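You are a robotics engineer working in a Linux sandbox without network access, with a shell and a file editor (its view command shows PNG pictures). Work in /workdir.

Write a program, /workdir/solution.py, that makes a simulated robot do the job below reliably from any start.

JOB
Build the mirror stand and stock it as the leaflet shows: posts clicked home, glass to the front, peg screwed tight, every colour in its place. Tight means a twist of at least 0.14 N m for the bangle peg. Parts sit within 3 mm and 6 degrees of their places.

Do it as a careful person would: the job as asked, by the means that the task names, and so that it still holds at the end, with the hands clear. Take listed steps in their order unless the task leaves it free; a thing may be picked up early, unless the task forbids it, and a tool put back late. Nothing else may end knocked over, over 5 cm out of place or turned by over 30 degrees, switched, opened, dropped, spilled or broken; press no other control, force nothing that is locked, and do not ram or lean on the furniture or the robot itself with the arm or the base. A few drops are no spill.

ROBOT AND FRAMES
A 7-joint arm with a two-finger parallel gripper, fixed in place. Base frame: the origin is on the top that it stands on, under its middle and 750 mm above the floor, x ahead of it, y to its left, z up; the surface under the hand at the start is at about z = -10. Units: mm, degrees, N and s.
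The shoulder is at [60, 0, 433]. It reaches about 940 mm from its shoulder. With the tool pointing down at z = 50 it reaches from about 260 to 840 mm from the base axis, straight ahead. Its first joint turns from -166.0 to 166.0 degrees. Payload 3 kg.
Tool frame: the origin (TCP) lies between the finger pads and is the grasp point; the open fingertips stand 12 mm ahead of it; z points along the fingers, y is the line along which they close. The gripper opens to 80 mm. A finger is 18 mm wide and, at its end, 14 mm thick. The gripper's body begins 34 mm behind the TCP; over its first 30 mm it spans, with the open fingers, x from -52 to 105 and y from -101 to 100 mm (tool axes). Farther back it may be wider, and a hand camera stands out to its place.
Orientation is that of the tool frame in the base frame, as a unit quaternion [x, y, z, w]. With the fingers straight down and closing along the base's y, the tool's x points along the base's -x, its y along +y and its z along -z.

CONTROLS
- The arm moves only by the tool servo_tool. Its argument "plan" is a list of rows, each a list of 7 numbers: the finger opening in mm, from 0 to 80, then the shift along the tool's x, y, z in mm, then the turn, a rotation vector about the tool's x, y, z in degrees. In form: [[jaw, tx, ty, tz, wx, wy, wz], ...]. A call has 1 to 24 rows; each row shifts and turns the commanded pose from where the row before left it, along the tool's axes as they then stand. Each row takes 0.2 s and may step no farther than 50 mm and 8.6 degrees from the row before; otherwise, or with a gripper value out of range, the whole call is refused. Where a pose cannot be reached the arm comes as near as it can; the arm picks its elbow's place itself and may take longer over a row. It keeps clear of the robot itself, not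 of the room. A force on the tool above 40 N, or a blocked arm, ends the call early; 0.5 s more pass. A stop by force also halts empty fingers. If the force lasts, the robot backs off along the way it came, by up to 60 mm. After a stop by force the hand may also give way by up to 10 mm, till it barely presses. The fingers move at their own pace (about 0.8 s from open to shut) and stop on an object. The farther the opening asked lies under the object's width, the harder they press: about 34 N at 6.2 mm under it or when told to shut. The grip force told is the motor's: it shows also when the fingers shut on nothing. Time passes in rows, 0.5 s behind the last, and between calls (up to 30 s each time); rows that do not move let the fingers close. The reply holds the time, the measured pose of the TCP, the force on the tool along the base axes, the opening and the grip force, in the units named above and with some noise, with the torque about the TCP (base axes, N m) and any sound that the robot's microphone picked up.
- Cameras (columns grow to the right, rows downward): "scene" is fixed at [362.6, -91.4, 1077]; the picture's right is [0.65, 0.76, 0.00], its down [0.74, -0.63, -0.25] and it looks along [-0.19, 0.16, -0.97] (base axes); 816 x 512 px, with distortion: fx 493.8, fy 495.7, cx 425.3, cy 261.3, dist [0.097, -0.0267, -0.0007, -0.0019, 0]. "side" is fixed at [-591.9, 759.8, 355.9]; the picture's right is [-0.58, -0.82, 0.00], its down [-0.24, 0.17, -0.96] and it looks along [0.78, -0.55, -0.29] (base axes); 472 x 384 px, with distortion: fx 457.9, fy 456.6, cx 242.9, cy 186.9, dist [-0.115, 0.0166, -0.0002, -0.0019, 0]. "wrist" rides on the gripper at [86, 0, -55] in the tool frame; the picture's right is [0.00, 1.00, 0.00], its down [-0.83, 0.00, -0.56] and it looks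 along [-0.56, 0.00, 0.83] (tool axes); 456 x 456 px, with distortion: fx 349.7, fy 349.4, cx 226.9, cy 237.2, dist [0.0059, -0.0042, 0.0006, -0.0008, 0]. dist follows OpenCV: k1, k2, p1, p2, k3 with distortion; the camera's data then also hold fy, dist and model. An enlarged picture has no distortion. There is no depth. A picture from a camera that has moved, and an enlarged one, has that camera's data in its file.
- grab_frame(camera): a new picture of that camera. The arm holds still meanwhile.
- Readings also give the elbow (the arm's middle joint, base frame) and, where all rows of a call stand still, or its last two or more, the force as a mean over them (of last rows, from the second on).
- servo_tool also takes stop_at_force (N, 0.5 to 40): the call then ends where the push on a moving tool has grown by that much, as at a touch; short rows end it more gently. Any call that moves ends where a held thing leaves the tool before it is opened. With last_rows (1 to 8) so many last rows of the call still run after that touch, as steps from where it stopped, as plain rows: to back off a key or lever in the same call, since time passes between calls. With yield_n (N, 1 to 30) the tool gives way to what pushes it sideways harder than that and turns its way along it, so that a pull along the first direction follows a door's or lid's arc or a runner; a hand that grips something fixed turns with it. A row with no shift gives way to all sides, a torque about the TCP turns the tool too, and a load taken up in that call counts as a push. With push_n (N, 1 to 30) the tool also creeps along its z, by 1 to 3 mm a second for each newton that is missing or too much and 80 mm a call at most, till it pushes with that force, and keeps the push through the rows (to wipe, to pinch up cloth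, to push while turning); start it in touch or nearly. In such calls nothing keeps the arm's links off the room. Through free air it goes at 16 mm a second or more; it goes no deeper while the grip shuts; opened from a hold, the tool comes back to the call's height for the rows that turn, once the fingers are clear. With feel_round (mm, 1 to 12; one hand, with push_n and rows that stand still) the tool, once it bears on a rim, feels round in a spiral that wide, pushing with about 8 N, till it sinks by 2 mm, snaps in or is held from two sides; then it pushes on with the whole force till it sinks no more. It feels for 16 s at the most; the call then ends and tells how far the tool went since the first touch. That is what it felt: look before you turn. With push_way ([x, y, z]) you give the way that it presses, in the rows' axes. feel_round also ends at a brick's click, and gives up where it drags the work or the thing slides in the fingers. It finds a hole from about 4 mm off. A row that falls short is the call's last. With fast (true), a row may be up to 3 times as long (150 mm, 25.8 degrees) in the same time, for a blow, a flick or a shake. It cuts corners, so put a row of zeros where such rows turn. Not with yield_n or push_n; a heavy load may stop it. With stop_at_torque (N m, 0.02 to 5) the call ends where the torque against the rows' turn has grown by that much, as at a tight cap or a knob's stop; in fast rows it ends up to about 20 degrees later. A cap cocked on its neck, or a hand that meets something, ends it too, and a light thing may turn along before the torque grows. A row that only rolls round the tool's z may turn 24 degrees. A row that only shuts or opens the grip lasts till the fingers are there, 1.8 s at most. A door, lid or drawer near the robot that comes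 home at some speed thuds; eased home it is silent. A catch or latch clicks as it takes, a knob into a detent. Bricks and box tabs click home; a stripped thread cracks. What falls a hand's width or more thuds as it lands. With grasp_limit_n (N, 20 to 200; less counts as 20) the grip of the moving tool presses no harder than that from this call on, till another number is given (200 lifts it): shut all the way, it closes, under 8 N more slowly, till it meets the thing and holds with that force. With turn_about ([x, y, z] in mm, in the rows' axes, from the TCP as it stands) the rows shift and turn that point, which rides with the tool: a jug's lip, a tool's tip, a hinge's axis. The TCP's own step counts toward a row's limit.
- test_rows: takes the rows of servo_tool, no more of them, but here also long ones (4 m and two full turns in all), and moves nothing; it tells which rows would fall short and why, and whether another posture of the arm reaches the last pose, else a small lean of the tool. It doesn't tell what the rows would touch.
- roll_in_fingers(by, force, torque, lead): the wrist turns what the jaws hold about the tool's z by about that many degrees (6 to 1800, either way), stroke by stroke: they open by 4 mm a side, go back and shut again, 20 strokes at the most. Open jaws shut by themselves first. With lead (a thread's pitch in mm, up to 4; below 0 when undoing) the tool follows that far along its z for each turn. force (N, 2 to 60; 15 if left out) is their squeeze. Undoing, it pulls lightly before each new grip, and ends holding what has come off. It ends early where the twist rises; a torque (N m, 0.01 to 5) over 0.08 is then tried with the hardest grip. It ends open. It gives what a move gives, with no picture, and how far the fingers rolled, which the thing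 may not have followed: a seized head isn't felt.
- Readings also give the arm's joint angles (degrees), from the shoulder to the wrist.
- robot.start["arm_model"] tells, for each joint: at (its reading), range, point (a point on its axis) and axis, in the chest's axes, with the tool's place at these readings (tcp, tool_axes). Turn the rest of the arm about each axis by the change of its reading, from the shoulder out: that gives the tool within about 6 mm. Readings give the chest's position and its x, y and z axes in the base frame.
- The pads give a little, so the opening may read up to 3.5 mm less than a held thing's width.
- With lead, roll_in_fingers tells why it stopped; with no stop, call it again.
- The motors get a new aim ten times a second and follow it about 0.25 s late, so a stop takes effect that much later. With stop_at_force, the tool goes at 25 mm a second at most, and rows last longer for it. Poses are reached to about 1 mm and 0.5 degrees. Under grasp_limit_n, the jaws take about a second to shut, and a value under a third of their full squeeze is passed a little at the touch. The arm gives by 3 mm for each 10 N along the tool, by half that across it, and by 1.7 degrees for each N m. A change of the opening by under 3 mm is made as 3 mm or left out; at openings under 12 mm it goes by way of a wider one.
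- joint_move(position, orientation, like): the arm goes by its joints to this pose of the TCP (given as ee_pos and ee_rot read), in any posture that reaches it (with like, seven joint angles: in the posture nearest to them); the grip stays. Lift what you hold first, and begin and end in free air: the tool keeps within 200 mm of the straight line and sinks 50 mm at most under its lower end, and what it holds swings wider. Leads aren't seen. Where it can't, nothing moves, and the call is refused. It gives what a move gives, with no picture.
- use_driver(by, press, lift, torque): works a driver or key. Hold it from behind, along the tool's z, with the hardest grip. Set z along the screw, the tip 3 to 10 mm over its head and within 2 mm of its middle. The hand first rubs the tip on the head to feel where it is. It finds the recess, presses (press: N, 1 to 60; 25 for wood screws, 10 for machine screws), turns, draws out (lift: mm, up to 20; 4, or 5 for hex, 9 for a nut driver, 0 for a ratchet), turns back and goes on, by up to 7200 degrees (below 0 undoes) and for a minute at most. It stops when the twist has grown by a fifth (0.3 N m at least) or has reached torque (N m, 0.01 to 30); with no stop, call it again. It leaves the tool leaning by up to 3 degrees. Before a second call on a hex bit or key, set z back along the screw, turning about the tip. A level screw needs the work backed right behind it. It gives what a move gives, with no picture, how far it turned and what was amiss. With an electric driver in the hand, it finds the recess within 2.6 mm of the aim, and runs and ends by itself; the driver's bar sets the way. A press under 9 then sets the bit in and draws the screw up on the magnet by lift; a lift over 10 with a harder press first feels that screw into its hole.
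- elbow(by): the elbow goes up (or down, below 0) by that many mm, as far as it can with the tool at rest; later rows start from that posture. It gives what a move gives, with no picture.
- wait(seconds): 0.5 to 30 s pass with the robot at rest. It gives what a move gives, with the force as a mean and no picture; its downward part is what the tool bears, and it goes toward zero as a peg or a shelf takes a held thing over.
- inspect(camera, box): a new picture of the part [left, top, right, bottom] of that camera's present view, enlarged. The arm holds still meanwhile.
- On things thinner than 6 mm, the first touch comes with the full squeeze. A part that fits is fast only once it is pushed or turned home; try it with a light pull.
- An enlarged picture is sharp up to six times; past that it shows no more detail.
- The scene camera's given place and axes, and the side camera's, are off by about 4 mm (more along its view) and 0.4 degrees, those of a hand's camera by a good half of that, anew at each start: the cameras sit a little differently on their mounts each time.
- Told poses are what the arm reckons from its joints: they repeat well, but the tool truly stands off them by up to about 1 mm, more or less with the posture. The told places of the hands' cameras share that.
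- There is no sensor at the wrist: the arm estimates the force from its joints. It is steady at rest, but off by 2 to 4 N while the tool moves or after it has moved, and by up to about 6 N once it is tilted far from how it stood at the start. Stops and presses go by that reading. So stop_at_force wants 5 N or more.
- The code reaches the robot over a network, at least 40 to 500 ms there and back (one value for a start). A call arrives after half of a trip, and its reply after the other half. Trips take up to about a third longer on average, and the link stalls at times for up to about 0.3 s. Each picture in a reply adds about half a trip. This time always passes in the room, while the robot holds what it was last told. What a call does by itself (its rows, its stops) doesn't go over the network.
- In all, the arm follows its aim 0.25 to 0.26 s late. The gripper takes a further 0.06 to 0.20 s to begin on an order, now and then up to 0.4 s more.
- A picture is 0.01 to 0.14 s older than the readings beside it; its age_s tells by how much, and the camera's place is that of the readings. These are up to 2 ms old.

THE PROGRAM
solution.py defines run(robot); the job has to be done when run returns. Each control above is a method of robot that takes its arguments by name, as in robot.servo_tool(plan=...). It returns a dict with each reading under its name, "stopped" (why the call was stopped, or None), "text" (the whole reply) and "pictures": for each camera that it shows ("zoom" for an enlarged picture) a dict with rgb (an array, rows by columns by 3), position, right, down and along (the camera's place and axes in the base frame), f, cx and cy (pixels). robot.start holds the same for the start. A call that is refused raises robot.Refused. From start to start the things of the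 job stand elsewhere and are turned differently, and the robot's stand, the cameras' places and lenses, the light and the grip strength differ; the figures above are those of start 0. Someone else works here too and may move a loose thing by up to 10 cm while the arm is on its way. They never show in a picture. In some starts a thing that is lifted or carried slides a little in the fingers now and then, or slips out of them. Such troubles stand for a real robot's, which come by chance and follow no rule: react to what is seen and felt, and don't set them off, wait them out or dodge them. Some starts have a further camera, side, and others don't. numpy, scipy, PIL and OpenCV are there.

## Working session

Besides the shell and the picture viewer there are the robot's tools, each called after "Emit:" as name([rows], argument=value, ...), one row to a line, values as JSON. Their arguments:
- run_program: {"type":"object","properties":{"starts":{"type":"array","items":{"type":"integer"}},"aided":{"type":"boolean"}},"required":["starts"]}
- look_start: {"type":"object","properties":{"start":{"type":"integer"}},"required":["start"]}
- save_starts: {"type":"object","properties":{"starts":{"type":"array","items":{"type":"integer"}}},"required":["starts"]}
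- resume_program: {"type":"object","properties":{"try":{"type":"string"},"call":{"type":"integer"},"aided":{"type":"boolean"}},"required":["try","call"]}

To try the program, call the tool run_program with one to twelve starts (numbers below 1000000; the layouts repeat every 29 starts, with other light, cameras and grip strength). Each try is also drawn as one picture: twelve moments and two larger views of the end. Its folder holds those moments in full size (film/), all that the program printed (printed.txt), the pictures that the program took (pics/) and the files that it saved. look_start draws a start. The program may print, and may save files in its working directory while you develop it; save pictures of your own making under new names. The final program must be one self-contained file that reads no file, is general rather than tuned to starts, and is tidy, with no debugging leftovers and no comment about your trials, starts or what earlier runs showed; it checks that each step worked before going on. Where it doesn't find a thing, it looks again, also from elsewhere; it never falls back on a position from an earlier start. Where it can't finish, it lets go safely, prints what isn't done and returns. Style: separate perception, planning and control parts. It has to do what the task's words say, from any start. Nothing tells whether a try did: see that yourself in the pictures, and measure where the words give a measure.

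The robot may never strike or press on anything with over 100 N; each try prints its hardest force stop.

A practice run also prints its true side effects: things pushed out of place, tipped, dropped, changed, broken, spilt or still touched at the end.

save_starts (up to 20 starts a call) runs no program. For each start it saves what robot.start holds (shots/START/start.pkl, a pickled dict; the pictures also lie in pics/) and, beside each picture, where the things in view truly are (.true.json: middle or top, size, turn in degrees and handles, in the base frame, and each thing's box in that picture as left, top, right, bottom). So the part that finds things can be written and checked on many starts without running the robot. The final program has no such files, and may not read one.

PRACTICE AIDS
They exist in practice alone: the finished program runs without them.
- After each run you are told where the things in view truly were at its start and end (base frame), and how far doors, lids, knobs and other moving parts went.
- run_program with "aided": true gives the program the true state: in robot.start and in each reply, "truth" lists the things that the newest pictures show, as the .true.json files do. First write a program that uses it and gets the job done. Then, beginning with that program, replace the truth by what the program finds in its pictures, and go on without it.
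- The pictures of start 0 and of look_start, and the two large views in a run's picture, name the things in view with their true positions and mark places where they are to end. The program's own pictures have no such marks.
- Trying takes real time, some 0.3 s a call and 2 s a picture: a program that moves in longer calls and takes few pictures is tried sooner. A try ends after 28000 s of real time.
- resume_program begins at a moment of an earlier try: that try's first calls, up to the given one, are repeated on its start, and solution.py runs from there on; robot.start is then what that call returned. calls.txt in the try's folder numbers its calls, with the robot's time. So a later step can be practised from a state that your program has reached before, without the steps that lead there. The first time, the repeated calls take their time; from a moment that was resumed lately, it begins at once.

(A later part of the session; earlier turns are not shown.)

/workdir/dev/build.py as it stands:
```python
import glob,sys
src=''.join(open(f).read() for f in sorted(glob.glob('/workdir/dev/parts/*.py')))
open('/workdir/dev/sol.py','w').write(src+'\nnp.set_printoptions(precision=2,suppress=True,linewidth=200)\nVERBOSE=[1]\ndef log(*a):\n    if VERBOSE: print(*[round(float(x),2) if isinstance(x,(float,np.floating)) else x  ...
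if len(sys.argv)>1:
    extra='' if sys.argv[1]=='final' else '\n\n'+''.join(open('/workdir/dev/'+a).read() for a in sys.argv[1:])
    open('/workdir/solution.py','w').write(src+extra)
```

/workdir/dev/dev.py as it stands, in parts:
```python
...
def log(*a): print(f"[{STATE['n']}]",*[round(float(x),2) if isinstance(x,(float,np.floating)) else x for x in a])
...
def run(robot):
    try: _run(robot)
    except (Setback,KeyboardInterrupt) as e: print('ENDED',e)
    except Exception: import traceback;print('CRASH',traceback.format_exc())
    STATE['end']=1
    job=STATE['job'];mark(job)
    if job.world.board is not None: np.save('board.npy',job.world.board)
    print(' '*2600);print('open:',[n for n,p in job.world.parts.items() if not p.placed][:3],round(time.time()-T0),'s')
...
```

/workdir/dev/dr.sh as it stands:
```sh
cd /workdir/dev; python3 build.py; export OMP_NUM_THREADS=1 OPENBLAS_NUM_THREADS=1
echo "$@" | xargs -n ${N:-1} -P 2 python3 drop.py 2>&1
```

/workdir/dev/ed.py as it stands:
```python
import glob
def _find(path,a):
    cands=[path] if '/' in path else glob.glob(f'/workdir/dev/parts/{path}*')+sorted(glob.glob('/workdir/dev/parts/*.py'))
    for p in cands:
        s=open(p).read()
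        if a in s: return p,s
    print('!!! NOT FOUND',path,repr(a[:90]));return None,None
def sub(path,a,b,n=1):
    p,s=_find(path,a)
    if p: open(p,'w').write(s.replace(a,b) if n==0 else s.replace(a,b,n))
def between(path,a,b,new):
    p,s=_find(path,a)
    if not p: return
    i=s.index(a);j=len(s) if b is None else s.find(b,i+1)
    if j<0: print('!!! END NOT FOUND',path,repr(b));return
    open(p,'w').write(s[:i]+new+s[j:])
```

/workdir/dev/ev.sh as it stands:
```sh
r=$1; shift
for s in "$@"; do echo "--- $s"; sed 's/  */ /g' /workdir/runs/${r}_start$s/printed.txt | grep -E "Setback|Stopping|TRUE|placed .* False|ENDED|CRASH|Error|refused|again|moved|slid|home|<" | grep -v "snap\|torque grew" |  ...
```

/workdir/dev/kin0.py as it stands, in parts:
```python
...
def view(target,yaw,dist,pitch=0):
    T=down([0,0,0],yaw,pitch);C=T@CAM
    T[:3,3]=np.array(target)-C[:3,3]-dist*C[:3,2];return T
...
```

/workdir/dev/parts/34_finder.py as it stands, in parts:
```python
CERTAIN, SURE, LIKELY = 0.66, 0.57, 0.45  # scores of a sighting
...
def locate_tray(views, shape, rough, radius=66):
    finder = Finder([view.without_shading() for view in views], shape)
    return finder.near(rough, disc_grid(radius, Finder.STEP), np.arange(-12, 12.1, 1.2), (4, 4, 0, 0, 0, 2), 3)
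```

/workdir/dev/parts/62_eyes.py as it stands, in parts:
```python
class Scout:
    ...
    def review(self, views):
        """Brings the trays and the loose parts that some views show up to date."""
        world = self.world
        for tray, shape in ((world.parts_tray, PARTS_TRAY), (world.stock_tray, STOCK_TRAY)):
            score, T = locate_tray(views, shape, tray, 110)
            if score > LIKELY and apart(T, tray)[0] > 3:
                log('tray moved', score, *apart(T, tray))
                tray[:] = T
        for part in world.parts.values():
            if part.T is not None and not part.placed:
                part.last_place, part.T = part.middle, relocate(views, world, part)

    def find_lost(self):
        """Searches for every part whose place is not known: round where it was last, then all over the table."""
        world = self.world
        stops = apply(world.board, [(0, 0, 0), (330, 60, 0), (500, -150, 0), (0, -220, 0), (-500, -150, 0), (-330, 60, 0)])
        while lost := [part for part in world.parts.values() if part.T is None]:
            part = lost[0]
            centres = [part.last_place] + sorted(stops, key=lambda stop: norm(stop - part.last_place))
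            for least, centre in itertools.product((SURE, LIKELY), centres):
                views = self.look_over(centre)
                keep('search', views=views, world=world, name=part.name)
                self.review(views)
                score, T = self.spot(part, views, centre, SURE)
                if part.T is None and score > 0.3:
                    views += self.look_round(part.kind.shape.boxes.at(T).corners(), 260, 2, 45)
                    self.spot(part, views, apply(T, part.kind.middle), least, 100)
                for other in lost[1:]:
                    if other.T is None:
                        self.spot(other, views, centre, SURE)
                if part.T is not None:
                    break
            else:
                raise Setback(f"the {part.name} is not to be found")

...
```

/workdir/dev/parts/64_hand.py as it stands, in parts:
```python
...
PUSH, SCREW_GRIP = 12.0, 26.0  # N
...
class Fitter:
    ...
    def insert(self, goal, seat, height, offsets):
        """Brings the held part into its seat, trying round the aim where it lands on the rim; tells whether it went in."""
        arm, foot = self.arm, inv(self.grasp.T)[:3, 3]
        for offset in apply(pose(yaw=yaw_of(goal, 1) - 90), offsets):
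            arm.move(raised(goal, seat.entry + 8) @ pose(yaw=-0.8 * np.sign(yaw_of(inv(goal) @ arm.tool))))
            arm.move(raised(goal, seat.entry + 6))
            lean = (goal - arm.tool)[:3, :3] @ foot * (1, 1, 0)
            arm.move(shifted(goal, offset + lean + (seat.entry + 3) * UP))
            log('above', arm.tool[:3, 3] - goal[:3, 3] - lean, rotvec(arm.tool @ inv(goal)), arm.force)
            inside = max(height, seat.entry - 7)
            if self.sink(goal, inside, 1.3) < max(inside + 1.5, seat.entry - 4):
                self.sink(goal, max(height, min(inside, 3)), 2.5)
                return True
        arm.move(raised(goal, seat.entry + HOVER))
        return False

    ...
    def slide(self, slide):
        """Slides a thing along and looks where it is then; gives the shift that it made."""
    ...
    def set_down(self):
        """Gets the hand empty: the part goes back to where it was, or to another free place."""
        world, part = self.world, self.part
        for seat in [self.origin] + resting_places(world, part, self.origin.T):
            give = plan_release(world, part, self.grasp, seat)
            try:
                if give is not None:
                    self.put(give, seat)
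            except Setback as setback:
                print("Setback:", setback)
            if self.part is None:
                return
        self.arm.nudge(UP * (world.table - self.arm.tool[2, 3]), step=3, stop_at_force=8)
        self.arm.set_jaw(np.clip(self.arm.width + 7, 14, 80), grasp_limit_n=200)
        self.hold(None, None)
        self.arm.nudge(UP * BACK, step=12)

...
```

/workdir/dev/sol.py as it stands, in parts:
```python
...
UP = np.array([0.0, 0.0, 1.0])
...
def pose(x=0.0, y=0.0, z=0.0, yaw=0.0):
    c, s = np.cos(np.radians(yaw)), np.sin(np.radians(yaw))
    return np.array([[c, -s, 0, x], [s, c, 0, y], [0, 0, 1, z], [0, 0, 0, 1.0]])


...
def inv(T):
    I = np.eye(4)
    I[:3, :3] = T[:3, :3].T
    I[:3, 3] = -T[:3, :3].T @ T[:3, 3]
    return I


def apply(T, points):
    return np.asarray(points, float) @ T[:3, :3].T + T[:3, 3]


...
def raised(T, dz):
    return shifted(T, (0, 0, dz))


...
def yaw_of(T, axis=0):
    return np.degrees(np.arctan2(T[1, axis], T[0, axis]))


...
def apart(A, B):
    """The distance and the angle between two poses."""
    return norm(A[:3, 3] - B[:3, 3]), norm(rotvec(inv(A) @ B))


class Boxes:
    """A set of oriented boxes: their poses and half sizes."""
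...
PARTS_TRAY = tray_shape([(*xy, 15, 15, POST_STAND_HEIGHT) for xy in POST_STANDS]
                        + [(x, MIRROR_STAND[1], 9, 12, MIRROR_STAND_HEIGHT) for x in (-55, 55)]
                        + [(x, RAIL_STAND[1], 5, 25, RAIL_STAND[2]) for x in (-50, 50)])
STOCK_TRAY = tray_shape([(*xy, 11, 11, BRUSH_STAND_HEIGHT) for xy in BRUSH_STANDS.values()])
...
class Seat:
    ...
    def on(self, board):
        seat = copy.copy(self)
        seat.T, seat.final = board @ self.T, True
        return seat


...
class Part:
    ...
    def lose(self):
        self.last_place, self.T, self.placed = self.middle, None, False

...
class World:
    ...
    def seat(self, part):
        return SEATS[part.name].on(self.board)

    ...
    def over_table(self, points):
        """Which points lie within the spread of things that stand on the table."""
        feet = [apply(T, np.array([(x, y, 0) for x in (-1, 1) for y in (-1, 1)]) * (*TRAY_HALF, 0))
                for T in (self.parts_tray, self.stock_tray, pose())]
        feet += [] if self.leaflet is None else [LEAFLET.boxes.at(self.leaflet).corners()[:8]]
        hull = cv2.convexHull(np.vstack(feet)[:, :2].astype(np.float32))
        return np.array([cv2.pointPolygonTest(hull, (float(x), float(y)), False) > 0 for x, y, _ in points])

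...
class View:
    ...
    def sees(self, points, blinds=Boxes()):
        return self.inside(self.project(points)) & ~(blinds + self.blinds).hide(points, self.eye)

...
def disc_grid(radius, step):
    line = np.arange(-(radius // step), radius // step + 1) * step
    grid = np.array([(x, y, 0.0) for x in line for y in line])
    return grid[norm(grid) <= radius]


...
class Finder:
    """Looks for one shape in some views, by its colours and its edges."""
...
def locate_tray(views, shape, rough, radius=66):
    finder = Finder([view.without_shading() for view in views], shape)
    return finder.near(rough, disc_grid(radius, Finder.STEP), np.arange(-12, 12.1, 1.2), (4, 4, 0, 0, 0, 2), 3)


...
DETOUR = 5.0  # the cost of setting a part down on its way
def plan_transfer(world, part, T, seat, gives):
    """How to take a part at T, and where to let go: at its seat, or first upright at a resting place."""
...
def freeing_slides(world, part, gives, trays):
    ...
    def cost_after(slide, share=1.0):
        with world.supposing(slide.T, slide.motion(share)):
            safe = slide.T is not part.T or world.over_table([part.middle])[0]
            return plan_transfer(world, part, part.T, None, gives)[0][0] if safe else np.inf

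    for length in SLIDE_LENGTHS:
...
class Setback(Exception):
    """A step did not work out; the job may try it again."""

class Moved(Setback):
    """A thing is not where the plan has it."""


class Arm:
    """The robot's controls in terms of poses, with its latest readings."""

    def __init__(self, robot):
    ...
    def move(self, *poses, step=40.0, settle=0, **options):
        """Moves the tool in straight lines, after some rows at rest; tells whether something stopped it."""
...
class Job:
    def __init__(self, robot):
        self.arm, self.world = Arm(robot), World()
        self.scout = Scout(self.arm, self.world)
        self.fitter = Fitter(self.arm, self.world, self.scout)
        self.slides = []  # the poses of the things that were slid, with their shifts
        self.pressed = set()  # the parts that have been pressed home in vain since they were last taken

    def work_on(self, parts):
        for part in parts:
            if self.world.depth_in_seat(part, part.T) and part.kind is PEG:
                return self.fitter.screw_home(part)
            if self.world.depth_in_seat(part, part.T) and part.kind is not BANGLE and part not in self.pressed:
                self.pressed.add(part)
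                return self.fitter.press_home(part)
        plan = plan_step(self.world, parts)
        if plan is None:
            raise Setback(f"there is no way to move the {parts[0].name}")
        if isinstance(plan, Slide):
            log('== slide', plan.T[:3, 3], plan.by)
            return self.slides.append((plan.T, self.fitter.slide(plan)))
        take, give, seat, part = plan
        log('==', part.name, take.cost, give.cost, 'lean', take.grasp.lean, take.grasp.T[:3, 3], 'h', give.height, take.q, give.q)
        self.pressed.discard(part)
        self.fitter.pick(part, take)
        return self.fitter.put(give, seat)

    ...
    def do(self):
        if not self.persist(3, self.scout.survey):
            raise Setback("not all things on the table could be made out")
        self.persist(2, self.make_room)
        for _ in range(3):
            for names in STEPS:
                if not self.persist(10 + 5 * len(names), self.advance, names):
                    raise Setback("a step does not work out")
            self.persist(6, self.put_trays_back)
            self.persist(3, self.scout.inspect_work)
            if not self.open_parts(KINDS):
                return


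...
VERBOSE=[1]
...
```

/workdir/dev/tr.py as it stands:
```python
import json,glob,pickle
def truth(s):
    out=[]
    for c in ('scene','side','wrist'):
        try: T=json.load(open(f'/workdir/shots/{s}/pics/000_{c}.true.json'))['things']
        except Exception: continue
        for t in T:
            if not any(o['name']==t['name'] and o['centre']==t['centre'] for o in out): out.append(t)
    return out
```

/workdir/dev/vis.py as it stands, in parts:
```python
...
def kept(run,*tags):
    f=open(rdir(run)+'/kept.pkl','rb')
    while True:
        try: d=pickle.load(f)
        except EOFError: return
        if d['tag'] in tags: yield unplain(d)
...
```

```bash
cd /workdir/dev; cat > t9.py <<'EOF'
from plant import *
VERBOSE.clear()
for d in kept('38.0','search'):
    if d['n'] in (1271,1290,1301) or d['n']<500:
        W=d['world'];o=[]
        for tray,shape in ((W.parts_tray,PARTS_TRAY),(W.stock_tray,STOCK_TRAY)):
            s,T=locate_tray(d['views'],shape,tray,110);s0,T0=locate_tray(d['views'],shape,tray,3)
            f=Finder(d['views'],shape);pts=apply(tray,shape.edges.points)
            o.append((round(s,2),None if T is None else apply(inv(tray),T[:3,3]).round(),round(s0,2),[round(v.sees(pts+2*UP,Boxes()).mean(),2) for v in d['views']]))
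        print(d['n'],*o)
EOF
python3 t9.py | sed 's/np.float64//g' | cut -c1-220
```

```text
268 ((0.47), array([ 1., -1., -0.]), (0.47), [(1.0), (1.0), (1.0)]) (0.0, None, 0.0, [(0.0), (0.0), (0.0)])
277 ((0.34), array([  0., -44.,   0.]), (0.35), [(0.75), (0.77), (0.93)]) (0.0, None, 0.0, [(0.0), (0.0), (0.0)])
287 ((0.68), array([ 0., -1., -0.]), (0.68), [(0.7), (0.78), (0.86)]) (0.0, None, 0.0, [(0.0), (0.0), (0.0)])
303 ((0.21), array([-2.,  0.,  0.]), (0.22), [(0.34), (0.31), (0.19)]) ((0.35), array([ 2., -1., -0.]), (0.35), [(0.32), (0.43), (0.79)])
312 (0.0, None, 0.0, [(0.27), (0.23), (0.0)]) ((0.6), array([ 2.,  0., -0.]), (0.6), [(0.64), (0.29), (0.48)])
328 (0.0, None, 0.0, [(0.0), (0.0), (0.0)]) ((0.68), array([ 0.,  0., -0.]), (0.68), [(1.0), (0.89), (1.0)])
338 (0.0, None, 0.0, [(0.0), (0.0), (0.0)]) ((0.6), array([ 0., -0.,  0.]), (0.6), [(0.82), (0.66), (0.61)])
348 ((0.45), array([ 0., -1., -0.]), (0.45), [(1.0), (1.0), (1.0)]) (0.0, None, 0.0, [(0.0), (0.0), (0.0)])
363 ((0.38), array([ 0., -0., -0.]), (0.38), [(1.0), (0.88), (0.75)]) (0.0, None, 0.0, [(0.0), (0.0), (0.0)])
372 ((0.59), array([ 0., -1., -0.]), (0.59), [(0.71), (0.61), (0.78)]) (0.0, None, 0.0, [(0.0), (0.0), (0.0)])
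387 (0.0, None, 0.0, [(0.3), (0.97), (0.24)]) ((0.63), array([ 1., -0.,  0.]), (0.63), [(0.38), (0.27), (0.31)])
403 (0.0, None, 0.0, [(0.06), (0.26), (0.21)]) ((0.55), array([ 1.,  2., -0.]), (0.55), [(0.3), (0.65), (0.28)])
412 (0.0, None, 0.0, [(0.0), (0.02), (0.0)]) ((0.71), array([-0., -0., -0.]), (0.71), [(0.99), (1.0), (0.95)])
435 (0.0, None, 0.0, [(0.23), (0.19), (0.25)]) ((0.66), array([ 2., -0., -0.]), (0.66), [(0.51), (0.27), (0.33)])
445 ((0.24), array([-2.,  6., -0.]), (0.22), [(0.31), (0.35), (0.24)]) ((0.58), array([ 2., -1., -0.]), (0.58), [(0.39), (0.32), (0.45)])
462 ((0.36), array([-3., 46., -0.]), (0.26), [(0.26), (0.47), (0.12)]) ((0.59), array([ 2.,  1., -0.]), (0.59), [(0.41), (0.27), (0.11)])
471 (0.0, None, 0.0, [(0.0), (0.0), (0.0)]) ((0.7), array([-0.,  0., -0.]), (0.7), [(1.0), (0.9), (1.0)])
481 ((0.4), array([ 0., -1., -0.]), (0.4), [(0.95), (0.96), (0.86)]) (0.0, None, 0.0, [(0.0), (0.0), (0.0)])
492 (0.0, None, 0.0, [(0.0), (0.0), (0.0)]) ((0.58), array([0., 0., 0.]), (0.58), [(0.64), (0.49), (0.98)])
1271 ((0.48), array([-2., 46., -0.]), (0.33), [(0.26), (0.47), (0.11)]) ((0.57), array([ 2.,  1., -0.]), (0.57), [(0.41), (0.27), (0.11)])
1290 (0.0, None, 0.0, [(0.0), (0.0), (0.0)]) ((0.68), array([ -1., -58.,  -0.]), (0.21), [(1.0), (1.0), (1.0)])
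1301 ((0.54), array([  2., -47.,   0.]), (0.2), [(0.84), (0.66), (0.68)]) (0.0, None, 0.0, [(0.0), (0.0), (0.0)])
```

```bash
cd /workdir/dev; python3 - <<'EOF'
from ed import *
sub('34','''    return finder.near(rough, disc_grid(radius, Finder.STEP), np.arange(-12, 12.1, 1.2), (4, 4, 0, 0, 0, 2), 3)
''','''    return finder.near(rough, disc_grid(radius, Finder.STEP), np.arange(-12, 12.1, 1.2), (4, 4, 0, 0, 0, 2), 3)


def relocate_tray(views, shape, T):
    """A tray's pose as the views show it; it has moved far only if it shows clearly better there."""
    views = [view for view in views if view.sees(apply(raised(T, 2), shape.edges.points), Boxes()).mean() > 0.6]
    near, far = (locate_tray(views, shape, T, radius) for radius in (4, 110))
    score, found = far if far[0] > near[0] + 0.1 else near
    return found if len(views) > 1 and score > 0.42 and apart(found, T)[0] > 2 else T
''')
sub('62','''            score, T = locate_tray(views, shape, tray, 110)
            if score > LIKELY and apart(T, tray)[0] > 3:
                log('tray moved', score, *apart(T, tray))
                tray[:] = T
''','''            log('tray shift', *apart(relocate_tray(views, shape, tray), tray))
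            tray[:] = relocate_tray(views, shape, tray)
''')
sub('62','''raise Setback(f"the {part.name} is not to be found")''','''raise DeadEnd(f"the {part.name} is not to be found")''')
sub('60','''class Moved(Setback):
    """A thing is not where the plan has it."""
''','''class Moved(Setback):
    """A thing is not where the plan has it."""


class DeadEnd(Exception):
    """The job cannot go on."""
''')
sub('70','''        if plan is None:
            raise Setback(f"there is no way to move the {parts[0].name}")
''','''        self.doubts = self.doubts + 1 if plan is None else 0
        if plan is None:
            for part in parts:
                part.lose()
            raise (Setback if self.doubts < 3 else DeadEnd)(f"there is no way to move the {parts[0].name}")
''')
sub('70','''        self.pressed = set() ''','''        self.doubts = 0  # how often in a row no plan was found
        self.pressed = set() ''')
sub('70','raise Setback("not all things','raise DeadEnd("not all things')
sub('70','raise Setback("a step does','raise DeadEnd("a step does')
sub('70','''    except Setback as setback:
        print("Stopping:", setback)''','''    except DeadEnd as reason:
        print("Stopping:", reason)''')
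sub('54','''            safe = slide.T is not part.T or world.over_table([part.middle])[0]
            return plan_transfer(world, part, part.T, None, gives)[0][0] if safe else np.inf
''','''            if slide.T is part.T and not world.over_table([part.middle])[0]:
                return np.inf
            (cost, *_), takes = plan_transfer(world, part, part.T, None, gives)
            return min([cost] + [5 * DETOUR + take.cost for take in takes if part.T[2, 2] < 0.5])
''')
sub('64','''            arm.move(raised(goal, seat.entry + 8) @ pose(yaw=-0.8 * np.sign(yaw_of(inv(goal) @ arm.tool))))
''','''            past = pose(yaw=-0.8 * np.sign(yaw_of(inv(goal) @ arm.tool)))  # the wrist stops short of small turns
            if arm.move(raised(goal, seat.entry + 8) @ past, stop_at_force=PUSH + 3):
                break
''')
EOF
sed -i 's/except (Setback,KeyboardInterrupt)/except (Setback,DeadEnd,KeyboardInterrupt)/' dev.py; sed -i 's/again|moved|slid/again|shift [1-9]|slid/' ev.sh; python3 - <<'EOF'
import re
p='/workdir/dev/parts/62_eyes.py';s=open(p).read()
s=s.replace("""            log('tray shift', *apart(relocate_tray(views, shape, tray), tray))
            tray[:] = relocate_tray(views, shape, tray)
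""","""            tray[:] = relocate_tray(views, shape, tray)
""");open(p,'w').write(s)
p='/workdir/dev/parts/34_finder.py';s=open(p).read()
s=s.replace("""    return found if len(views) > 1 and score""","""    log('tray shift', found is not None and len(views) > 1 and score > 0.42 and int(apart(found, T)[0] / 3) * 3, score)
    return found if len(views) > 1 and score""");open(p,'w').write(s)
EOF
timeout 560 bash dr.sh 4 33 20 25 7 36 19 28 35 0 1 12 27 34
```

```text
4 tray30(52s) lay:blabr
20 tray21 lay:banpe up:banpe tray85(36s) Slide65t
25 up:banpe bla10/l90
7 Slide21t bla8/l90
33 tray30(158s) up:blabr
19 lay:blabr
28
35 tray21 Slide45
0 lip8/l5
1
12 up:banpe
27 bla10/l90
34 up:banpe
36 tray85(128s) Slide21t top9/l40
```

```bash
cd /workdir/dev; echo '{"aided":1,"setbacks":8}' > cfg.json; python3 build.py dev.py
```

```text
(no output)
```

Emit:
run_program(starts=[0,20,25,28,35,36,1,33,5,6,13,22], aided=true)

```text
start 0: the program ran to its end; ended at 1653 s after 677 calls; force stops 0; side effects: brush block on the floor; picture: runs/045_start0/film.png
truly, at the start (base frame, mm): mirror middle [65.0, 486.0, 58.0], turned -62.0 degrees; top rail middle [-98.0, 400.0, 10.0], turned -62.0 degrees; bangle middle [523.0, -55.0, 4.0], turned -51.0 degrees; lipstick rack middle [325.0, -93.0, 10.0], turned -51.0 degrees; brush holder middle [227.0, -199.0, 13.0], turned 37.0 degrees; red lipstick middle [441.0, -16.0, 32.0], turned -85.0 degrees; pink lipstick middle [436.0, 123.0, 26.0], turned 117.0 degrees; orange lipstick middle [354.0, 2.0, 32.0], turned 160.0 degrees; purple lipstick middle [384.0, -65.0, 32.0], turned -104.0 degrees; teal nail polish middle [392.0, 19.0, 29.0], turned -51.0 degrees; yellow nail polish middle [431.0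, -129.0, 29.0], turned 7.0 degrees; black powder brush middle [442.0, 60.0, 58.0], turned -51.0 degrees; white blusher brush middle [477.0, 18.0, 58.0], turned -51.0 degrees; grooved post middle [-52.0, 492.0, 70.0], turned -62.0 degrees; grooved post middle [-23.0, 440.0, 70.0], turned -62.0 degrees; bangle peg middle [9.0, 378.0, 22.0], turned 118.0 degrees
truly, at the end (base frame, mm): mirror middle [294.0, 254.0, 74.0], turned -51.0 degrees; top rail middle [295.0, 254.0, 143.0], turned 128.0 degrees; bangle middle [523.0, -55.0, 4.0], turned -51.0 degrees; lipstick rack middle [204.0, 223.0, 14.0], turned -52.0 degrees; red lipstick middle [441.0, -16.0, 32.0], turned -85.0 degrees; pink lipstick middle [436.0, 123.0, 26.0], turned 117.0 degrees; orange lipstick middle [354.0, 3.0, 32.0], turned 160.0 degrees; purple lipstick middle [384.0, -65.0, 32.0], turned -104.0 degrees; teal nail polish middle [392.0, 19.0, 29.0], turned -51.0 degrees; yellow nail polish middle [431.0, -129.0, 29.0], turned 7.0 degrees; black powder brush middle [442.0, 60.0, 58.0], turned -51.0 degrees; white blusher brush middle [477.0, 18.0, 58.0], turned -51.0 degrees; grooved post middle [241.0, 323.0, 74.0], turned -51.0 degrees; grooved post middle [350.0, 185.0, 74.0], turned -52.0 degrees; bangle peg middle [310.0, 106.0, 38.0], turned 125.0 degrees; mirror leaflet middle [408.0, 370.0, 123.0], turned -51.0 degrees
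                                                                                                                                                                                                                                                                                                                                                                                                                                                                                                                                                                                                                                                                                                                                                                                                                                                                                                                                                                                                                                                                                                                                                                                                                                                                                                                                                                                                                                                                                                                                                                                                                                                                                                                                                                                                                                                                                                                                                                                                                                                                                                                                                                                                                                                                                                                                                                                                                                                                                                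                                    
open: ['brush holder', 'red lipstick', 'pink lipstick'] 1539 s

start 20: the program ran to its end; ended at 861 s after 485 calls; force stops 0; side effects: bangle post on the floor; picture: runs/045_start20/film.png
truly, at the start (base frame, mm): mirror middle [78.0, 432.0, 65.0], turned -45.0 degrees; top rail middle [-52.0, 300.0, 17.0], turned -45.0 degrees; bangle middle [595.0, -76.0, 11.0], turned -44.0 degrees; lipstick rack middle [404.0, -137.0, 17.0], turned -44.0 degrees; brush holder middle [498.0, -198.0, 26.0], turned -44.0 degrees; red lipstick middle [387.0, -59.0, 39.0], turned -88.0 degrees; pink lipstick middle [555.0, -155.0, 39.0], turned -173.0 degrees; orange lipstick middle [478.0, -274.0, 33.0], turned 148.0 degrees; purple lipstick middle [543.0, -112.0, 39.0], turned -72.0 degrees; teal nail polish middle [456.0, -18.0, 36.0], turned -44.0 degrees; yellow nail polish middle [499.0, -60.0, 36.0], turned -44.0 degrees; black powder brush middle [497.0, 95.0, 8.0], turned -111.0 degrees; white blusher brush middle [541.0, -10.0, 65.0], turned -44.0 degrees; grooved post middle [-35.0, 403.0, 77.0], turned -45.0 degrees; grooved post middle [8.0, 361.0, 77.0], turned -45.0 degrees; bangle peg middle [49.0, 296.0, 23.0], turned -18.0 degrees
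truly, at the end (base frame, mm): mirror middle [339.0, 195.0, 81.0], turned -51.0 degrees; top rail middle [339.0, 195.0, 150.0], turned 129.0 degrees; bangle middle [595.0, -76.0, 11.0], turned -44.0 degrees; lipstick rack middle [404.0, -137.0, 17.0], turned -44.0 degrees; brush holder middle [498.0, -198.0, 26.0], turned -44.0 degrees; red lipstick middle [387.0, -59.0, 39.0], turned -88.0 degrees; pink lipstick middle [555.0, -155.0, 39.0], turned -173.0 degrees; orange lipstick middle [478.0, -274.0, 33.0], turned 148.0 degrees; purple lipstick middle [543.0, -112.0, 39.0], turned -72.0 degrees; teal nail polish middle [456.0, -18.0, 36.0], turned -44.0 degrees; yellow nail polish middle [499.0, -60.0, 36.0], turned -44.0 degrees; black powder brush middle [497.0, 95.0, 8.0], turned -112.0 degrees; white blusher brush middle [541.0, -10.0, 65.0], turned -44.0 degrees; grooved post middle [395.0, 127.0, 81.0], turned -51.0 degrees; grooved post middle [284.0, 263.0, 81.0], turned -51.0 degrees; bangle peg middle [354.0, 314.0, -685.0], turned 77.0 degrees
                                                                                                                                                                                                                                                                                                                                                                                                                                                                                                                                                                                                                                                                                                                                                                                                                                                                                                                                                                                                                                                                                                                                                                                                                                                                                                                                                                         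                                                                                                                                                                                                                                                                                                                                                                                                                                                                                                                                                                                                                                                                                                                                                                                                                                                                                                                                                                                                                                                                                                                                                              
open: ['bangle peg', 'brush holder', 'lipstick rack'] 700 s

start 25: the program ran to its end; ended at 1108 s after 658 calls; force stops 0; side effects: none; picture: runs/045_start25/film.png
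truly, at the start (base frame, mm): mirror middle [9.0, 492.0, 68.0], turned -46.0 degrees; top rail middle [-124.0, 365.0, 20.0], turned -46.0 degrees; bangle middle [547.0, 41.0, 14.0], turned -39.0 degrees; lipstick rack middle [297.0, -188.0, 14.0], turned 152.0 degrees; brush holder middle [461.0, -89.0, 29.0], turned -39.0 degrees; red lipstick middle [424.0, -7.0, 42.0], turned -39.0 degrees; pink lipstick middle [359.0, 68.0, 42.0], turned -55.0 degrees; orange lipstick middle [514.0, -38.0, 42.0], turned -169.0 degrees; purple lipstick middle [390.0, 21.0, 42.0], turned -39.0 degrees; teal nail polish middle [416.0, 120.0, 39.0], turned -141.0 degrees; yellow nail polish middle [456.0, 33.0, 39.0], turned 94.0 degrees; black powder brush middle [463.0, 207.0, 11.0], turned -83.0 degrees; white blusher brush middle [488.0, 102.0, 68.0], turned -39.0 degrees; grooved post middle [-104.0, 467.0, 80.0], turned -46.0 degrees; grooved post middle [-63.0, 423.0, 80.0], turned -46.0 degrees; bangle peg middle [6.0, 382.0, 26.0], turned 90.0 degrees
truly, at the end (base frame, mm): mirror middle [268.0, 289.0, 84.0], turned -46.0 degrees; top rail middle [269.0, 289.0, 153.0], turned 134.0 degrees; bangle middle [297.0, 143.0, 30.0], turned -115.0 degrees; lipstick rack middle [182.0, 250.0, 24.0], turned -46.0 degrees; brush holder middle [120.0, 334.0, 33.0], turned 134.0 degrees; red lipstick middle [147.0, 286.0, 50.0], turned 43.0 degrees; pink lipstick middle [170.0, 261.0, 50.0], turned -46.0 degrees; orange lipstick middle [193.0, 238.0, 50.0], turned -136.0 degrees; purple lipstick middle [216.0, 213.0, 50.0], turned 44.0 degrees; teal nail polish middle [237.0, 173.0, 43.0], turned 143.0 degrees; yellow nail polish middle [272.0, 206.0, 43.0], turned 47.0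 degrees; black powder brush middle [134.0, 347.0, 76.0], turned 62.0 degrees; white blusher brush middle [105.0, 320.0, 76.0], turned 74.0 degrees; grooved post middle [209.0, 353.0, 84.0], turned -47.0 degrees; grooved post middle [330.0, 225.0, 84.0], turned -47.0 degrees; bangle peg middle [297.0, 143.0, 48.0], turned 157.0 degrees
                                                                                                                                                                                                                                                                                                                                                                                                                                                                                                                                                                                                                                                                                                                                                                                                                                                                                                                                                                                                                                                                                                                                                                                                                                                                                                                                                                                                                                                                                                                                                                                                                                                                                                                                                                                                                                                                                                                                                                                                                                                                                                                                              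                                                                                                                                                                                                                                                                                                                                                                                                                                     
open: [] 1031 s

start 28: the program ran to its end; ended at 1204 s after 630 calls; force stops 0; side effects: none; picture: runs/045_start28/film.png
truly, at the start (base frame, mm): mirror middle [64.0, 497.0, 65.0], turned -44.0 degrees; top rail middle [-64.0, 363.0, 17.0], turned -44.0 degrees; bangle middle [570.0, 26.0, 11.0], turned 172.0 degrees; lipstick rack middle [374.0, -36.0, 17.0], turned -47.0 degrees; brush holder middle [238.0, -95.0, 20.0], turned -175.0 degrees; red lipstick middle [450.0, -17.0, 39.0], turned 60.0 degrees; pink lipstick middle [425.0, 7.0, 39.0], turned -128.0 degrees; orange lipstick middle [471.0, -78.0, 39.0], turned 13.0 degrees; purple lipstick middle [538.0, -58.0, 39.0], turned 29.0 degrees; teal nail polish middle [450.0, 84.0, 36.0], turned 164.0 degrees; yellow nail polish middle [473.0, 36.0, 36.0], turned -47.0 degrees; black powder brush middle [514.0, 121.0, 14.0], turned -140.0 degrees; white blusher brush middle [517.0, 84.0, 65.0], turned -47.0 degrees; grooved post middle [-48.0, 466.0, 77.0], turned -44.0 degrees; grooved post middle [-5.0, 424.0, 77.0], turned -44.0 degrees; bangle peg middle [46.0, 376.0, 29.0], turned 136.0 degrees
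truly, at the end (base frame, mm): mirror middle [315.0, 290.0, 81.0], turned -45.0 degrees; top rail middle [316.0, 289.0, 150.0], turned 135.0 degrees; bangle middle [347.0, 144.0, 27.0], turned -112.0 degrees; lipstick rack middle [229.0, 249.0, 21.0], turned 135.0 degrees; brush holder middle [166.0, 332.0, 30.0], turned 135.0 degrees; red lipstick middle [194.0, 284.0, 47.0], turned 135.0 degrees; pink lipstick middle [217.0, 261.0, 47.0], turned -135.0 degrees; orange lipstick middle [240.0, 237.0, 47.0], turned 43.0 degrees; purple lipstick middle [264.0, 214.0, 47.0], turned 45.0 degrees; teal nail polish middle [286.0, 174.0, 40.0], turned 91.0 degrees; yellow nail polish middle [320.0, 207.0, 40.0], turned -90.0 degrees; black powder brush middle [180.0, 346.0, 73.0], turned 26.0 degrees; white blusher brush middle [151.0, 318.0, 73.0], turned -3.0 degrees; grooved post middle [378.0, 227.0, 81.0], turned -46.0 degrees; grooved post middle [254.0, 352.0, 81.0], turned -45.0 degrees; bangle peg middle [347.0, 145.0, 45.0], turned 136.0 degrees
                                                                                                                                                                                                                                                                                                                                                                                                                                                                                                                                                                                                                                                                                                                                                                                                                                                                                                                                                                                                                                                                                                                                                                                                                                                                                                                                                                                  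                                                                                                                                                                                                                                                                                                                                                                                                                                                                                                                                                                                                                                                                                                                                                                                                                                                                                                                                                                                                                                                                                                                                                                                                 
open: [] 1045 s

start 35: the program ran to its end; ended at 1212 s after 671 calls; force stops 0; side effects: none; picture: runs/045_start35/film.png
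truly, at the start (base frame, mm): mirror middle [364.0, 380.0, 67.0], turned -91.0 degrees; top rail middle [95.0, 250.0, 5.0], turned -13.0 degrees; bangle middle [384.0, -314.0, 13.0], turned -92.0 degrees; lipstick rack middle [211.0, -211.0, 19.0], turned -92.0 degrees; brush holder middle [229.0, -322.0, 28.0], turned -92.0 degrees; red lipstick middle [272.0, -244.0, 41.0], turned -92.0 degrees; pink lipstick middle [276.0, -154.0, 41.0], turned -92.0 degrees; orange lipstick middle [298.0, -321.0, 41.0], turned -145.0 degrees; purple lipstick middle [274.0, -199.0, 41.0], turned -92.0 degrees; teal nail polish middle [335.0, -172.0, 38.0], turned -92.0 degrees; yellow nail polish middle [313.0, -224.0, 38.0], turned 83.0 degrees; black powder brush middle [539.0, -293.0, 11.0], turned -47.0 degrees; white blusher brush middle [398.0, -229.0, 67.0], turned -92.0 degrees; grooved post middle [265.0, 441.0, 79.0], turned -91.0 degrees; grooved post middle [264.0, 381.0, 79.0], turned -91.0 degrees; bangle peg middle [263.0, 311.0, 31.0], turned 89.0 degrees
truly, at the end (base frame, mm): mirror middle [399.0, 78.0, 83.0], turned -88.0 degrees; top rail middle [399.0, 78.0, 152.0], turned -88.0 degrees; bangle middle [324.0, -50.0, 29.0], turned 105.0 degrees; lipstick rack middle [307.0, 107.0, 23.0], turned -88.0 degrees; brush holder middle [317.0, 210.0, 32.0], turned 93.0 degrees; red lipstick middle [305.0, 157.0, 49.0], turned 2.0 degrees; pink lipstick middle [306.0, 124.0, 49.0], turned -88.0 degrees; orange lipstick middle [308.0, 91.0, 49.0], turned -88.0 degrees; purple lipstick middle [309.0, 57.0, 49.0], turned -88.0 degrees; teal nail polish middle [299.0, 13.0, 42.0], turned -164.0 degrees; yellow nail polish middle [346.0, 14.0, 42.0], turned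 57.0 degrees; black powder brush middle [336.0, 211.0, 75.0], turned -170.0 degrees; white blusher brush middle [297.0, 208.0, 75.0], turned 152.0 degrees; grooved post middle [396.0, 166.0, 84.0], turned -88.0 degrees; grooved post middle [402.0, -10.0, 84.0], turned -88.0 degrees; bangle peg middle [323.0, -50.0, 47.0], turned 33.0 degrees
                                                                                                                                                                                                                                                                                                                                                                                                                                                                                                                                                                                                                                                                                                                                                                                                                                                                                                                                                                                                                                                                                                                                                                                                                                                                                                                                                                                                                                                                                                                                                                                                                                                                                                                                                                                                                                                                                                                                                                                                                                                                                                                                       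                                                                                                                                                                                                                                                                                                                                                                                                                                            
open: [] 1063 s

start 36: the program ran to its end; ended at 1209 s after 750 calls; force stops 0; side effects: none; picture: runs/045_start36/film.png
truly, at the start (base frame, mm): mirror middle [73.0, 483.0, 59.0], turned -45.0 degrees; top rail middle [-56.0, 211.0, 4.0], turned 43.0 degrees; bangle middle [585.0, -60.0, 5.0], turned -52.0 degrees; lipstick rack middle [390.0, -80.0, 11.0], turned 137.0 degrees; brush holder middle [471.0, -167.0, 20.0], turned -52.0 degrees; red lipstick middle [454.0, -79.0, 33.0], turned -52.0 degrees; pink lipstick middle [399.0, -8.0, 33.0], turned -52.0 degrees; orange lipstick middle [476.0, 147.0, 27.0], turned -119.0 degrees; purple lipstick middle [426.0, -44.0, 33.0], turned -52.0 degrees; teal nail polish middle [533.0, -114.0, 30.0], turned -100.0 degrees; yellow nail polish middle [512.0, -22.0, 30.0], turned -111.0 degrees; black powder brush middle [634.0, 143.0, 3.0], turned 167.0 degrees; white blusher brush middle [540.0, 13.0, 59.0], turned -52.0 degrees; grooved post middle [-40.0, 454.0, 72.0], turned -45.0 degrees; grooved post middle [2.0, 412.0, 72.0], turned -45.0 degrees; bangle peg middle [52.0, 363.0, 23.0], turned 135.0 degrees
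truly, at the end (base frame, mm): mirror middle [316.0, 267.0, 75.0], turned -46.0 degrees; top rail middle [317.0, 266.0, 145.0], turned -46.0 degrees; bangle middle [346.0, 122.0, 21.0], turned -110.0 degrees; lipstick rack middle [230.0, 226.0, 15.0], turned 134.0 degrees; brush holder middle [167.0, 310.0, 24.0], turned 134.0 degrees; red lipstick middle [195.0, 262.0, 41.0], turned 44.0 degrees; pink lipstick middle [218.0, 238.0, 41.0], turned -137.0 degrees; orange lipstick middle [241.0, 214.0, 41.0], turned 44.0 degrees; purple lipstick middle [264.0, 190.0, 41.0], turned -136.0 degrees; teal nail polish middle [286.0, 151.0, 34.0], turned -55.0 degrees; yellow nail polish middle [320.0, 184.0, 34.0], turned -114.0 degrees; black powder brush middle [181.0, 324.0, 67.0], turned -141.0 degrees; white blusher brush middle [153.0, 296.0, 67.0], turned -121.0 degrees; grooved post middle [256.0, 330.0, 76.0], turned -46.0 degrees; grooved post middle [378.0, 203.0, 76.0], turned -46.0 degrees; bangle peg middle [346.0, 121.0, 40.0], turned 78.0 degrees
                                                                                                                                                                                                                                                                                                                                                                                                                                                                                                                                                                                                                                                                                                                                                                                                                                                                                                                                                                                                                                                                                                                                                                                                                                                                                                                                                                            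                                                                                                                                                                                                                                                                                                                                                                                                                                                                                                                                                                                                                                                                                                                                                                                                                                                                                                                                                                                                                                                                                                                                                                                                       
open: [] 1278 s

start 1: the program ran to its end; ended at 1017 s after 685 calls; force stops 0; side effects: none; picture: runs/045_start1/film.png
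truly, at the start (base frame, mm): mirror middle [41.0, 478.0, 67.0], turned -59.0 degrees; top rail middle [-117.0, 382.0, 19.0], turned -59.0 degrees; bangle middle [573.0, -45.0, 13.0], turned -115.0 degrees; lipstick rack middle [362.0, -98.0, 19.0], turned -48.0 degrees; brush holder middle [347.0, -201.0, 21.0], turned -54.0 degrees; red lipstick middle [446.0, -74.0, 41.0], turned 57.0 degrees; pink lipstick middle [368.0, -12.0, 41.0], turned -48.0 degrees; orange lipstick middle [462.0, -141.0, 41.0], turned 15.0 degrees; purple lipstick middle [435.0, 36.0, 41.0], turned 133.0 degrees; teal nail polish middle [419.0, -9.0, 38.0], turned -51.0 degrees; yellow nail polish middle [462.0, -27.0, 38.0], turned -48.0 degrees; black powder brush middle [515.0, -122.0, 17.0], turned -120.0 degrees; white blusher brush middle [507.0, 20.0, 66.0], turned -48.0 degrees; grooved post middle [-76.0, 478.0, 79.0], turned -59.0 degrees; grooved post middle [-45.0, 426.0, 79.0], turned -59.0 degrees; bangle peg middle [-8.0, 367.0, 31.0], turned 121.0 degrees
truly, at the end (base frame, mm): mirror middle [292.0, 266.0, 83.0], turned -46.0 degrees; top rail middle [292.0, 265.0, 152.0], turned 134.0 degrees; bangle middle [320.0, 120.0, 29.0], turned 105.0 degrees; lipstick rack middle [205.0, 226.0, 23.0], turned -46.0 degrees; brush holder middle [144.0, 310.0, 31.0], turned 133.0 degrees; red lipstick middle [171.0, 262.0, 49.0], turned 44.0 degrees; pink lipstick middle [194.0, 238.0, 49.0], turned 44.0 degrees; orange lipstick middle [217.0, 214.0, 49.0], turned 44.0 degrees; purple lipstick middle [239.0, 190.0, 49.0], turned 44.0 degrees; teal nail polish middle [261.0, 150.0, 42.0], turned -8.0 degrees; yellow nail polish middle [296.0, 182.0, 42.0], turned -63.0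 degrees; black powder brush middle [158.0, 324.0, 74.0], turned 97.0 degrees; white blusher brush middle [129.0, 296.0, 74.0], turned 129.0 degrees; grooved post middle [232.0, 329.0, 83.0], turned -46.0 degrees; grooved post middle [353.0, 201.0, 83.0], turned 134.0 degrees; bangle peg middle [320.0, 119.0, 47.0], turned 135.0 degrees
                                                                                                                                                                                                                                                                                                                                                                                                                                                                                                                                                                                                                                                                                                                                                                                                                                                                                                                                                                                                                                                                                                                                                                                                                                                                                                                                                                                                                                                                                                                                                                                                                                                                                                                                                                                                                                                                                                                                                                                                                                                                                                                                             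                                                                                                                                                                                                                                                                                                                                                                                                                                       
open: [] 979 s

start 33: the program ran to its end; ended at 1230 s after 716 calls; force stops 0; side effects: none; picture: runs/045_start33/film.png
truly, at the start (base frame, mm): mirror middle [342.0, 309.0, 67.0], turned -87.0 degrees; top rail middle [157.0, 300.0, 19.0], turned -87.0 degrees; bangle middle [402.0, -405.0, 13.0], turned -84.0 degrees; lipstick rack middle [105.0, -292.0, 13.0], turned -71.0 degrees; brush holder middle [241.0, -422.0, 28.0], turned -150.0 degrees; red lipstick middle [300.0, -422.0, 41.0], turned 48.0 degrees; pink lipstick middle [272.0, -262.0, 41.0], turned -84.0 degrees; orange lipstick middle [335.0, -392.0, 41.0], turned -84.0 degrees; purple lipstick middle [267.0, -313.0, 41.0], turned -19.0 degrees; teal nail polish middle [333.0, -271.0, 38.0], turned -84.0 degrees; yellow nail polish middle [339.0, -331.0, 38.0], turned -84.0 degrees; black powder brush middle [446.0, -221.0, 11.0], turned -164.0 degrees; white blusher brush middle [403.0, -319.0, 67.0], turned -84.0 degrees; grooved post middle [239.0, 364.0, 79.0], turned -87.0 degrees; grooved post middle [242.0, 304.0, 79.0], turned -87.0 degrees; bangle peg middle [245.0, 234.0, 31.0], turned 93.0 degrees
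truly, at the end (base frame, mm): mirror middle [381.0, -31.0, 83.0], turned -91.0 degrees; top rail middle [381.0, -32.0, 152.0], turned 88.0 degrees; bangle middle [299.0, -155.0, 29.0], turned -130.0 degrees; lipstick rack middle [292.0, 3.0, 23.0], turned 89.0 degrees; brush holder middle [307.0, 105.0, 32.0], turned 88.0 degrees; red lipstick middle [293.0, 52.0, 49.0], turned -2.0 degrees; pink lipstick middle [292.0, 19.0, 49.0], turned -91.0 degrees; orange lipstick middle [291.0, -14.0, 49.0], turned -91.0 degrees; purple lipstick middle [290.0, -47.0, 49.0], turned -1.0 degrees; teal nail polish middle [277.0, -91.0, 42.0], turned -159.0 degrees; yellow nail polish middle [324.0, -92.0, 42.0], turned -146.0 degrees; black powder brush middle [327.0, 105.0, 75.0], turned -5.0 degrees; white blusher brush middle [287.0, 106.0, 75.0], turned 44.0 degrees; grooved post middle [379.0, -120.0, 83.0], turned -92.0 degrees; grooved post middle [384.0, 56.0, 83.0], turned -92.0 degrees; bangle peg middle [298.0, -155.0, 47.0], turned -44.0 degrees
                                                                                                                                                                                                                                                                                                                                                                                                                                                                                                                                                                                                                                                                                                                                                                                                                                                                                                                                                                                                                                                                                                                                                                                                                                                                                                                                                                                     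                                                                                                                                                                                                                                                                                                                                                                                                                                                                                                                                                                                                                                                                                                                                                                                                                                                                                                                                                                                                                                                                                                                                                                                              
open: [] 1208 s

start 5: the program ran to its end; ended at 986 s after 633 calls; force stops 0; side effects: none; picture: runs/045_start5/film.png
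truly, at the start (base frame, mm): mirror middle [826.0, 390.0, 61.0], turned -126.0 degrees; top rail middle [676.0, 498.0, 13.0], turned -126.0 degrees; bangle middle [329.0, -194.0, 7.0], turned -139.0 degrees; lipstick rack middle [286.0, 2.0, 13.0], turned -139.0 degrees; brush holder middle [224.0, -98.0, 21.0], turned -125.0 degrees; red lipstick middle [309.0, -140.0, 35.0], turned 25.0 degrees; pink lipstick middle [296.0, -77.0, 35.0], turned -74.0 degrees; orange lipstick middle [275.0, -153.0, 35.0], turned 131.0 degrees; purple lipstick middle [338.0, -35.0, 35.0], turned -139.0 degrees; teal nail polish middle [399.0, -61.0, 32.0], turned -139.0 degrees; yellow nail polish middle [354.0, -100.0, 32.0], turned -139.0 degrees; black powder brush middle [451.0, -132.0, 12.0], turned 134.0 degrees; white blusher brush middle [400.0, -146.0, 60.0], turned -139.0 degrees; grooved post middle [780.0, 497.0, 73.0], turned -126.0 degrees; grooved post middle [745.0, 449.0, 73.0], turned -126.0 degrees; bangle peg middle [715.0, 388.0, 19.0], turned -8.0 degrees
truly, at the end (base frame, mm): mirror middle [597.0, 116.0, 77.0], turned -132.0 degrees; top rail middle [598.0, 116.0, 146.0], turned -133.0 degrees; bangle middle [455.0, 78.0, 23.0], turned -107.0 degrees; lipstick rack middle [552.0, 200.0, 17.0], turned -132.0 degrees; brush holder middle [632.0, 267.0, 25.0], turned -132.0 degrees; red lipstick middle [586.0, 237.0, 43.0], turned 138.0 degrees; pink lipstick middle [564.0, 212.0, 43.0], turned -42.0 degrees; orange lipstick middle [541.0, 188.0, 43.0], turned -42.0 degrees; purple lipstick middle [519.0, 163.0, 43.0], turned -42.0 degrees; teal nail polish middle [481.0, 139.0, 36.0], turned 73.0 degrees; yellow nail polish middle [516.0, 107.0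, 36.0], turned -76.0 degrees; black powder brush middle [647.0, 253.0, 68.0], turned 34.0 degrees; white blusher brush middle [617.0, 279.0, 68.0], turned 108.0 degrees; grooved post middle [657.0, 181.0, 77.0], turned -133.0 degrees; grooved post middle [538.0, 51.0, 77.0], turned -133.0 degrees; bangle peg middle [454.0, 77.0, 41.0], turned 45.0 degrees
                                                                                                                                                                                                                                                                                                                                                                                                                                                                                                                                                                                                                                                                                                                                                                                                                                                                                                                                                                                                                                                                                                                                                                                                                                                                                                                                                                                                                                                                                                                                                                                                                                                                                                                                                                                                                                                                                                                                                                                                                                                                                                                         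                                                                                                                                                                                                                                                                                                                                                                                                                                                           
open: [] 956 s

start 6: the program ran to its end; ended at 911 s after 576 calls; force stops 0; side effects: none; picture: runs/045_start6/film.png
truly, at the start (base frame, mm): mirror middle [794.0, 307.0, 60.0], turned -136.0 degrees; top rail middle [512.0, 406.0, -2.0], turned -58.0 degrees; bangle middle [318.0, -197.0, 6.0], turned -137.0 degrees; lipstick rack middle [269.0, -3.0, 12.0], turned -137.0 degrees; brush holder middle [202.0, -93.0, 21.0], turned -137.0 degrees; red lipstick middle [288.0, -69.0, 34.0], turned -137.0 degrees; pink lipstick middle [355.0, -8.0, 34.0], turned -137.0 degrees; orange lipstick middle [252.0, -141.0, 34.0], turned 170.0 degrees; purple lipstick middle [322.0, -38.0, 34.0], turned -137.0 degrees; teal nail polish middle [384.0, -62.0, 31.0], turned -137.0 degrees; yellow nail polish middle [332.0, -83.0, 31.0], turned 38.0 degrees; black powder brush middle [442.0, -292.0, 4.0], turned -92.0 degrees; white blusher brush middle [388.0, -147.0, 60.0], turned -137.0 degrees; grooved post middle [768.0, 421.0, 72.0], turned -136.0 degrees; grooved post middle [725.0, 379.0, 72.0], turned -136.0 degrees; bangle peg middle [675.0, 330.0, 24.0], turned 44.0 degrees
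truly, at the end (base frame, mm): mirror middle [579.0, 90.0, 76.0], turned -132.0 degrees; top rail middle [579.0, 91.0, 145.0], turned 48.0 degrees; bangle middle [435.0, 53.0, 22.0], turned -120.0 degrees; lipstick rack middle [534.0, 175.0, 16.0], turned -133.0 degrees; brush holder middle [614.0, 242.0, 25.0], turned 47.0 degrees; red lipstick middle [567.0, 212.0, 42.0], turned -42.0 degrees; pink lipstick middle [545.0, 188.0, 42.0], turned -43.0 degrees; orange lipstick middle [523.0, 163.0, 42.0], turned -43.0 degrees; purple lipstick middle [500.0, 139.0, 42.0], turned -133.0 degrees; teal nail polish middle [462.0, 115.0, 35.0], turned -60.0 degrees; yellow nail polish middle [497.0, 82.0, 35.0], turned -170.0 degrees; black powder brush middle [629.0, 229.0, 68.0], turned 159.0 degrees; white blusher brush middle [600.0, 256.0, 68.0], turned -28.0 degrees; grooved post middle [639.0, 156.0, 77.0], turned -133.0 degrees; grooved post middle [520.0, 26.0, 77.0], turned -132.0 degrees; bangle peg middle [436.0, 53.0, 40.0], turned 54.0 degrees
                                                                                                                                                                                                                                                                                                                                                                                                                                                                                                                                                                                                                                                                                                                                                                                                                                                                                                                                                                                                                                                                                                                                                                                                                                                                                                                                                                                 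                                                                                                                                                                                                                                                                                                                                                                                                                                                                                                                                                                                                                                                                                                                                                                                                                                                                                                                                                                                                                                                                                                                                                                                                   
open: [] 884 s

start 13: the program ran to its end; ended at 1548 s after 838 calls; force stops 0; side effects: none; picture: runs/045_start13/film.png
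truly, at the start (base frame, mm): mirror middle [366.0, 102.0, 66.0], turned -85.0 degrees; top rail middle [182.0, 87.0, 18.0], turned -85.0 degrees; bangle middle [350.0, -603.0, 12.0], turned -91.0 degrees; lipstick rack middle [35.0, -411.0, 12.0], turned 51.0 degrees; brush holder middle [61.0, -608.0, 20.0], turned -145.0 degrees; red lipstick middle [236.0, -535.0, 40.0], turned -91.0 degrees; pink lipstick middle [239.0, -445.0, 40.0], turned -91.0 degrees; orange lipstick middle [262.0, -594.0, 40.0], turned 54.0 degrees; purple lipstick middle [238.0, -490.0, 40.0], turned -91.0 degrees; teal nail polish middle [298.0, -462.0, 37.0], turned -91.0 degrees; yellow nail polish middle [297.0, -522.0, 37.0], turned -91.0 degrees; black powder brush middle [363.0, -464.0, 65.0], turned -91.0 degrees; white blusher brush middle [362.0, -519.0, 65.0], turned -91.0 degrees; grooved post middle [262.0, 154.0, 78.0], turned -85.0 degrees; grooved post middle [267.0, 94.0, 78.0], turned -85.0 degrees; bangle peg middle [272.0, 24.0, 30.0], turned 95.0 degrees
truly, at the end (base frame, mm): mirror middle [356.0, -224.0, 82.0], turned -91.0 degrees; top rail middle [355.0, -224.0, 151.0], turned 89.0 degrees; bangle middle [350.0, -603.0, 12.0], turned -91.0 degrees; lipstick rack middle [266.0, -190.0, 22.0], turned 89.0 degrees; brush holder middle [281.0, -87.0, 30.0], turned 89.0 degrees; red lipstick middle [255.0, -142.0, 45.0], turned -25.0 degrees; pink lipstick middle [235.0, -450.0, 40.0], turned 2.0 degrees; orange lipstick middle [265.0, -207.0, 48.0], turned 179.0 degrees; purple lipstick middle [264.0, -239.0, 48.0], turned -1.0 degrees; teal nail polish middle [298.0, -462.0, 37.0], turned -91.0 degrees; yellow nail polish middle [297.0, -522.0, 37.0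], turned -91.0 degrees; black powder brush middle [363.0, -464.0, 65.0], turned -91.0 degrees; white blusher brush middle [362.0, -519.0, 65.0], turned -91.0 degrees; grooved post middle [357.0, -136.0, 82.0], turned -92.0 degrees; grooved post middle [353.0, -312.0, 82.0], turned -91.0 degrees; bangle peg middle [272.0, -347.0, 46.0], turned 142.0 degrees
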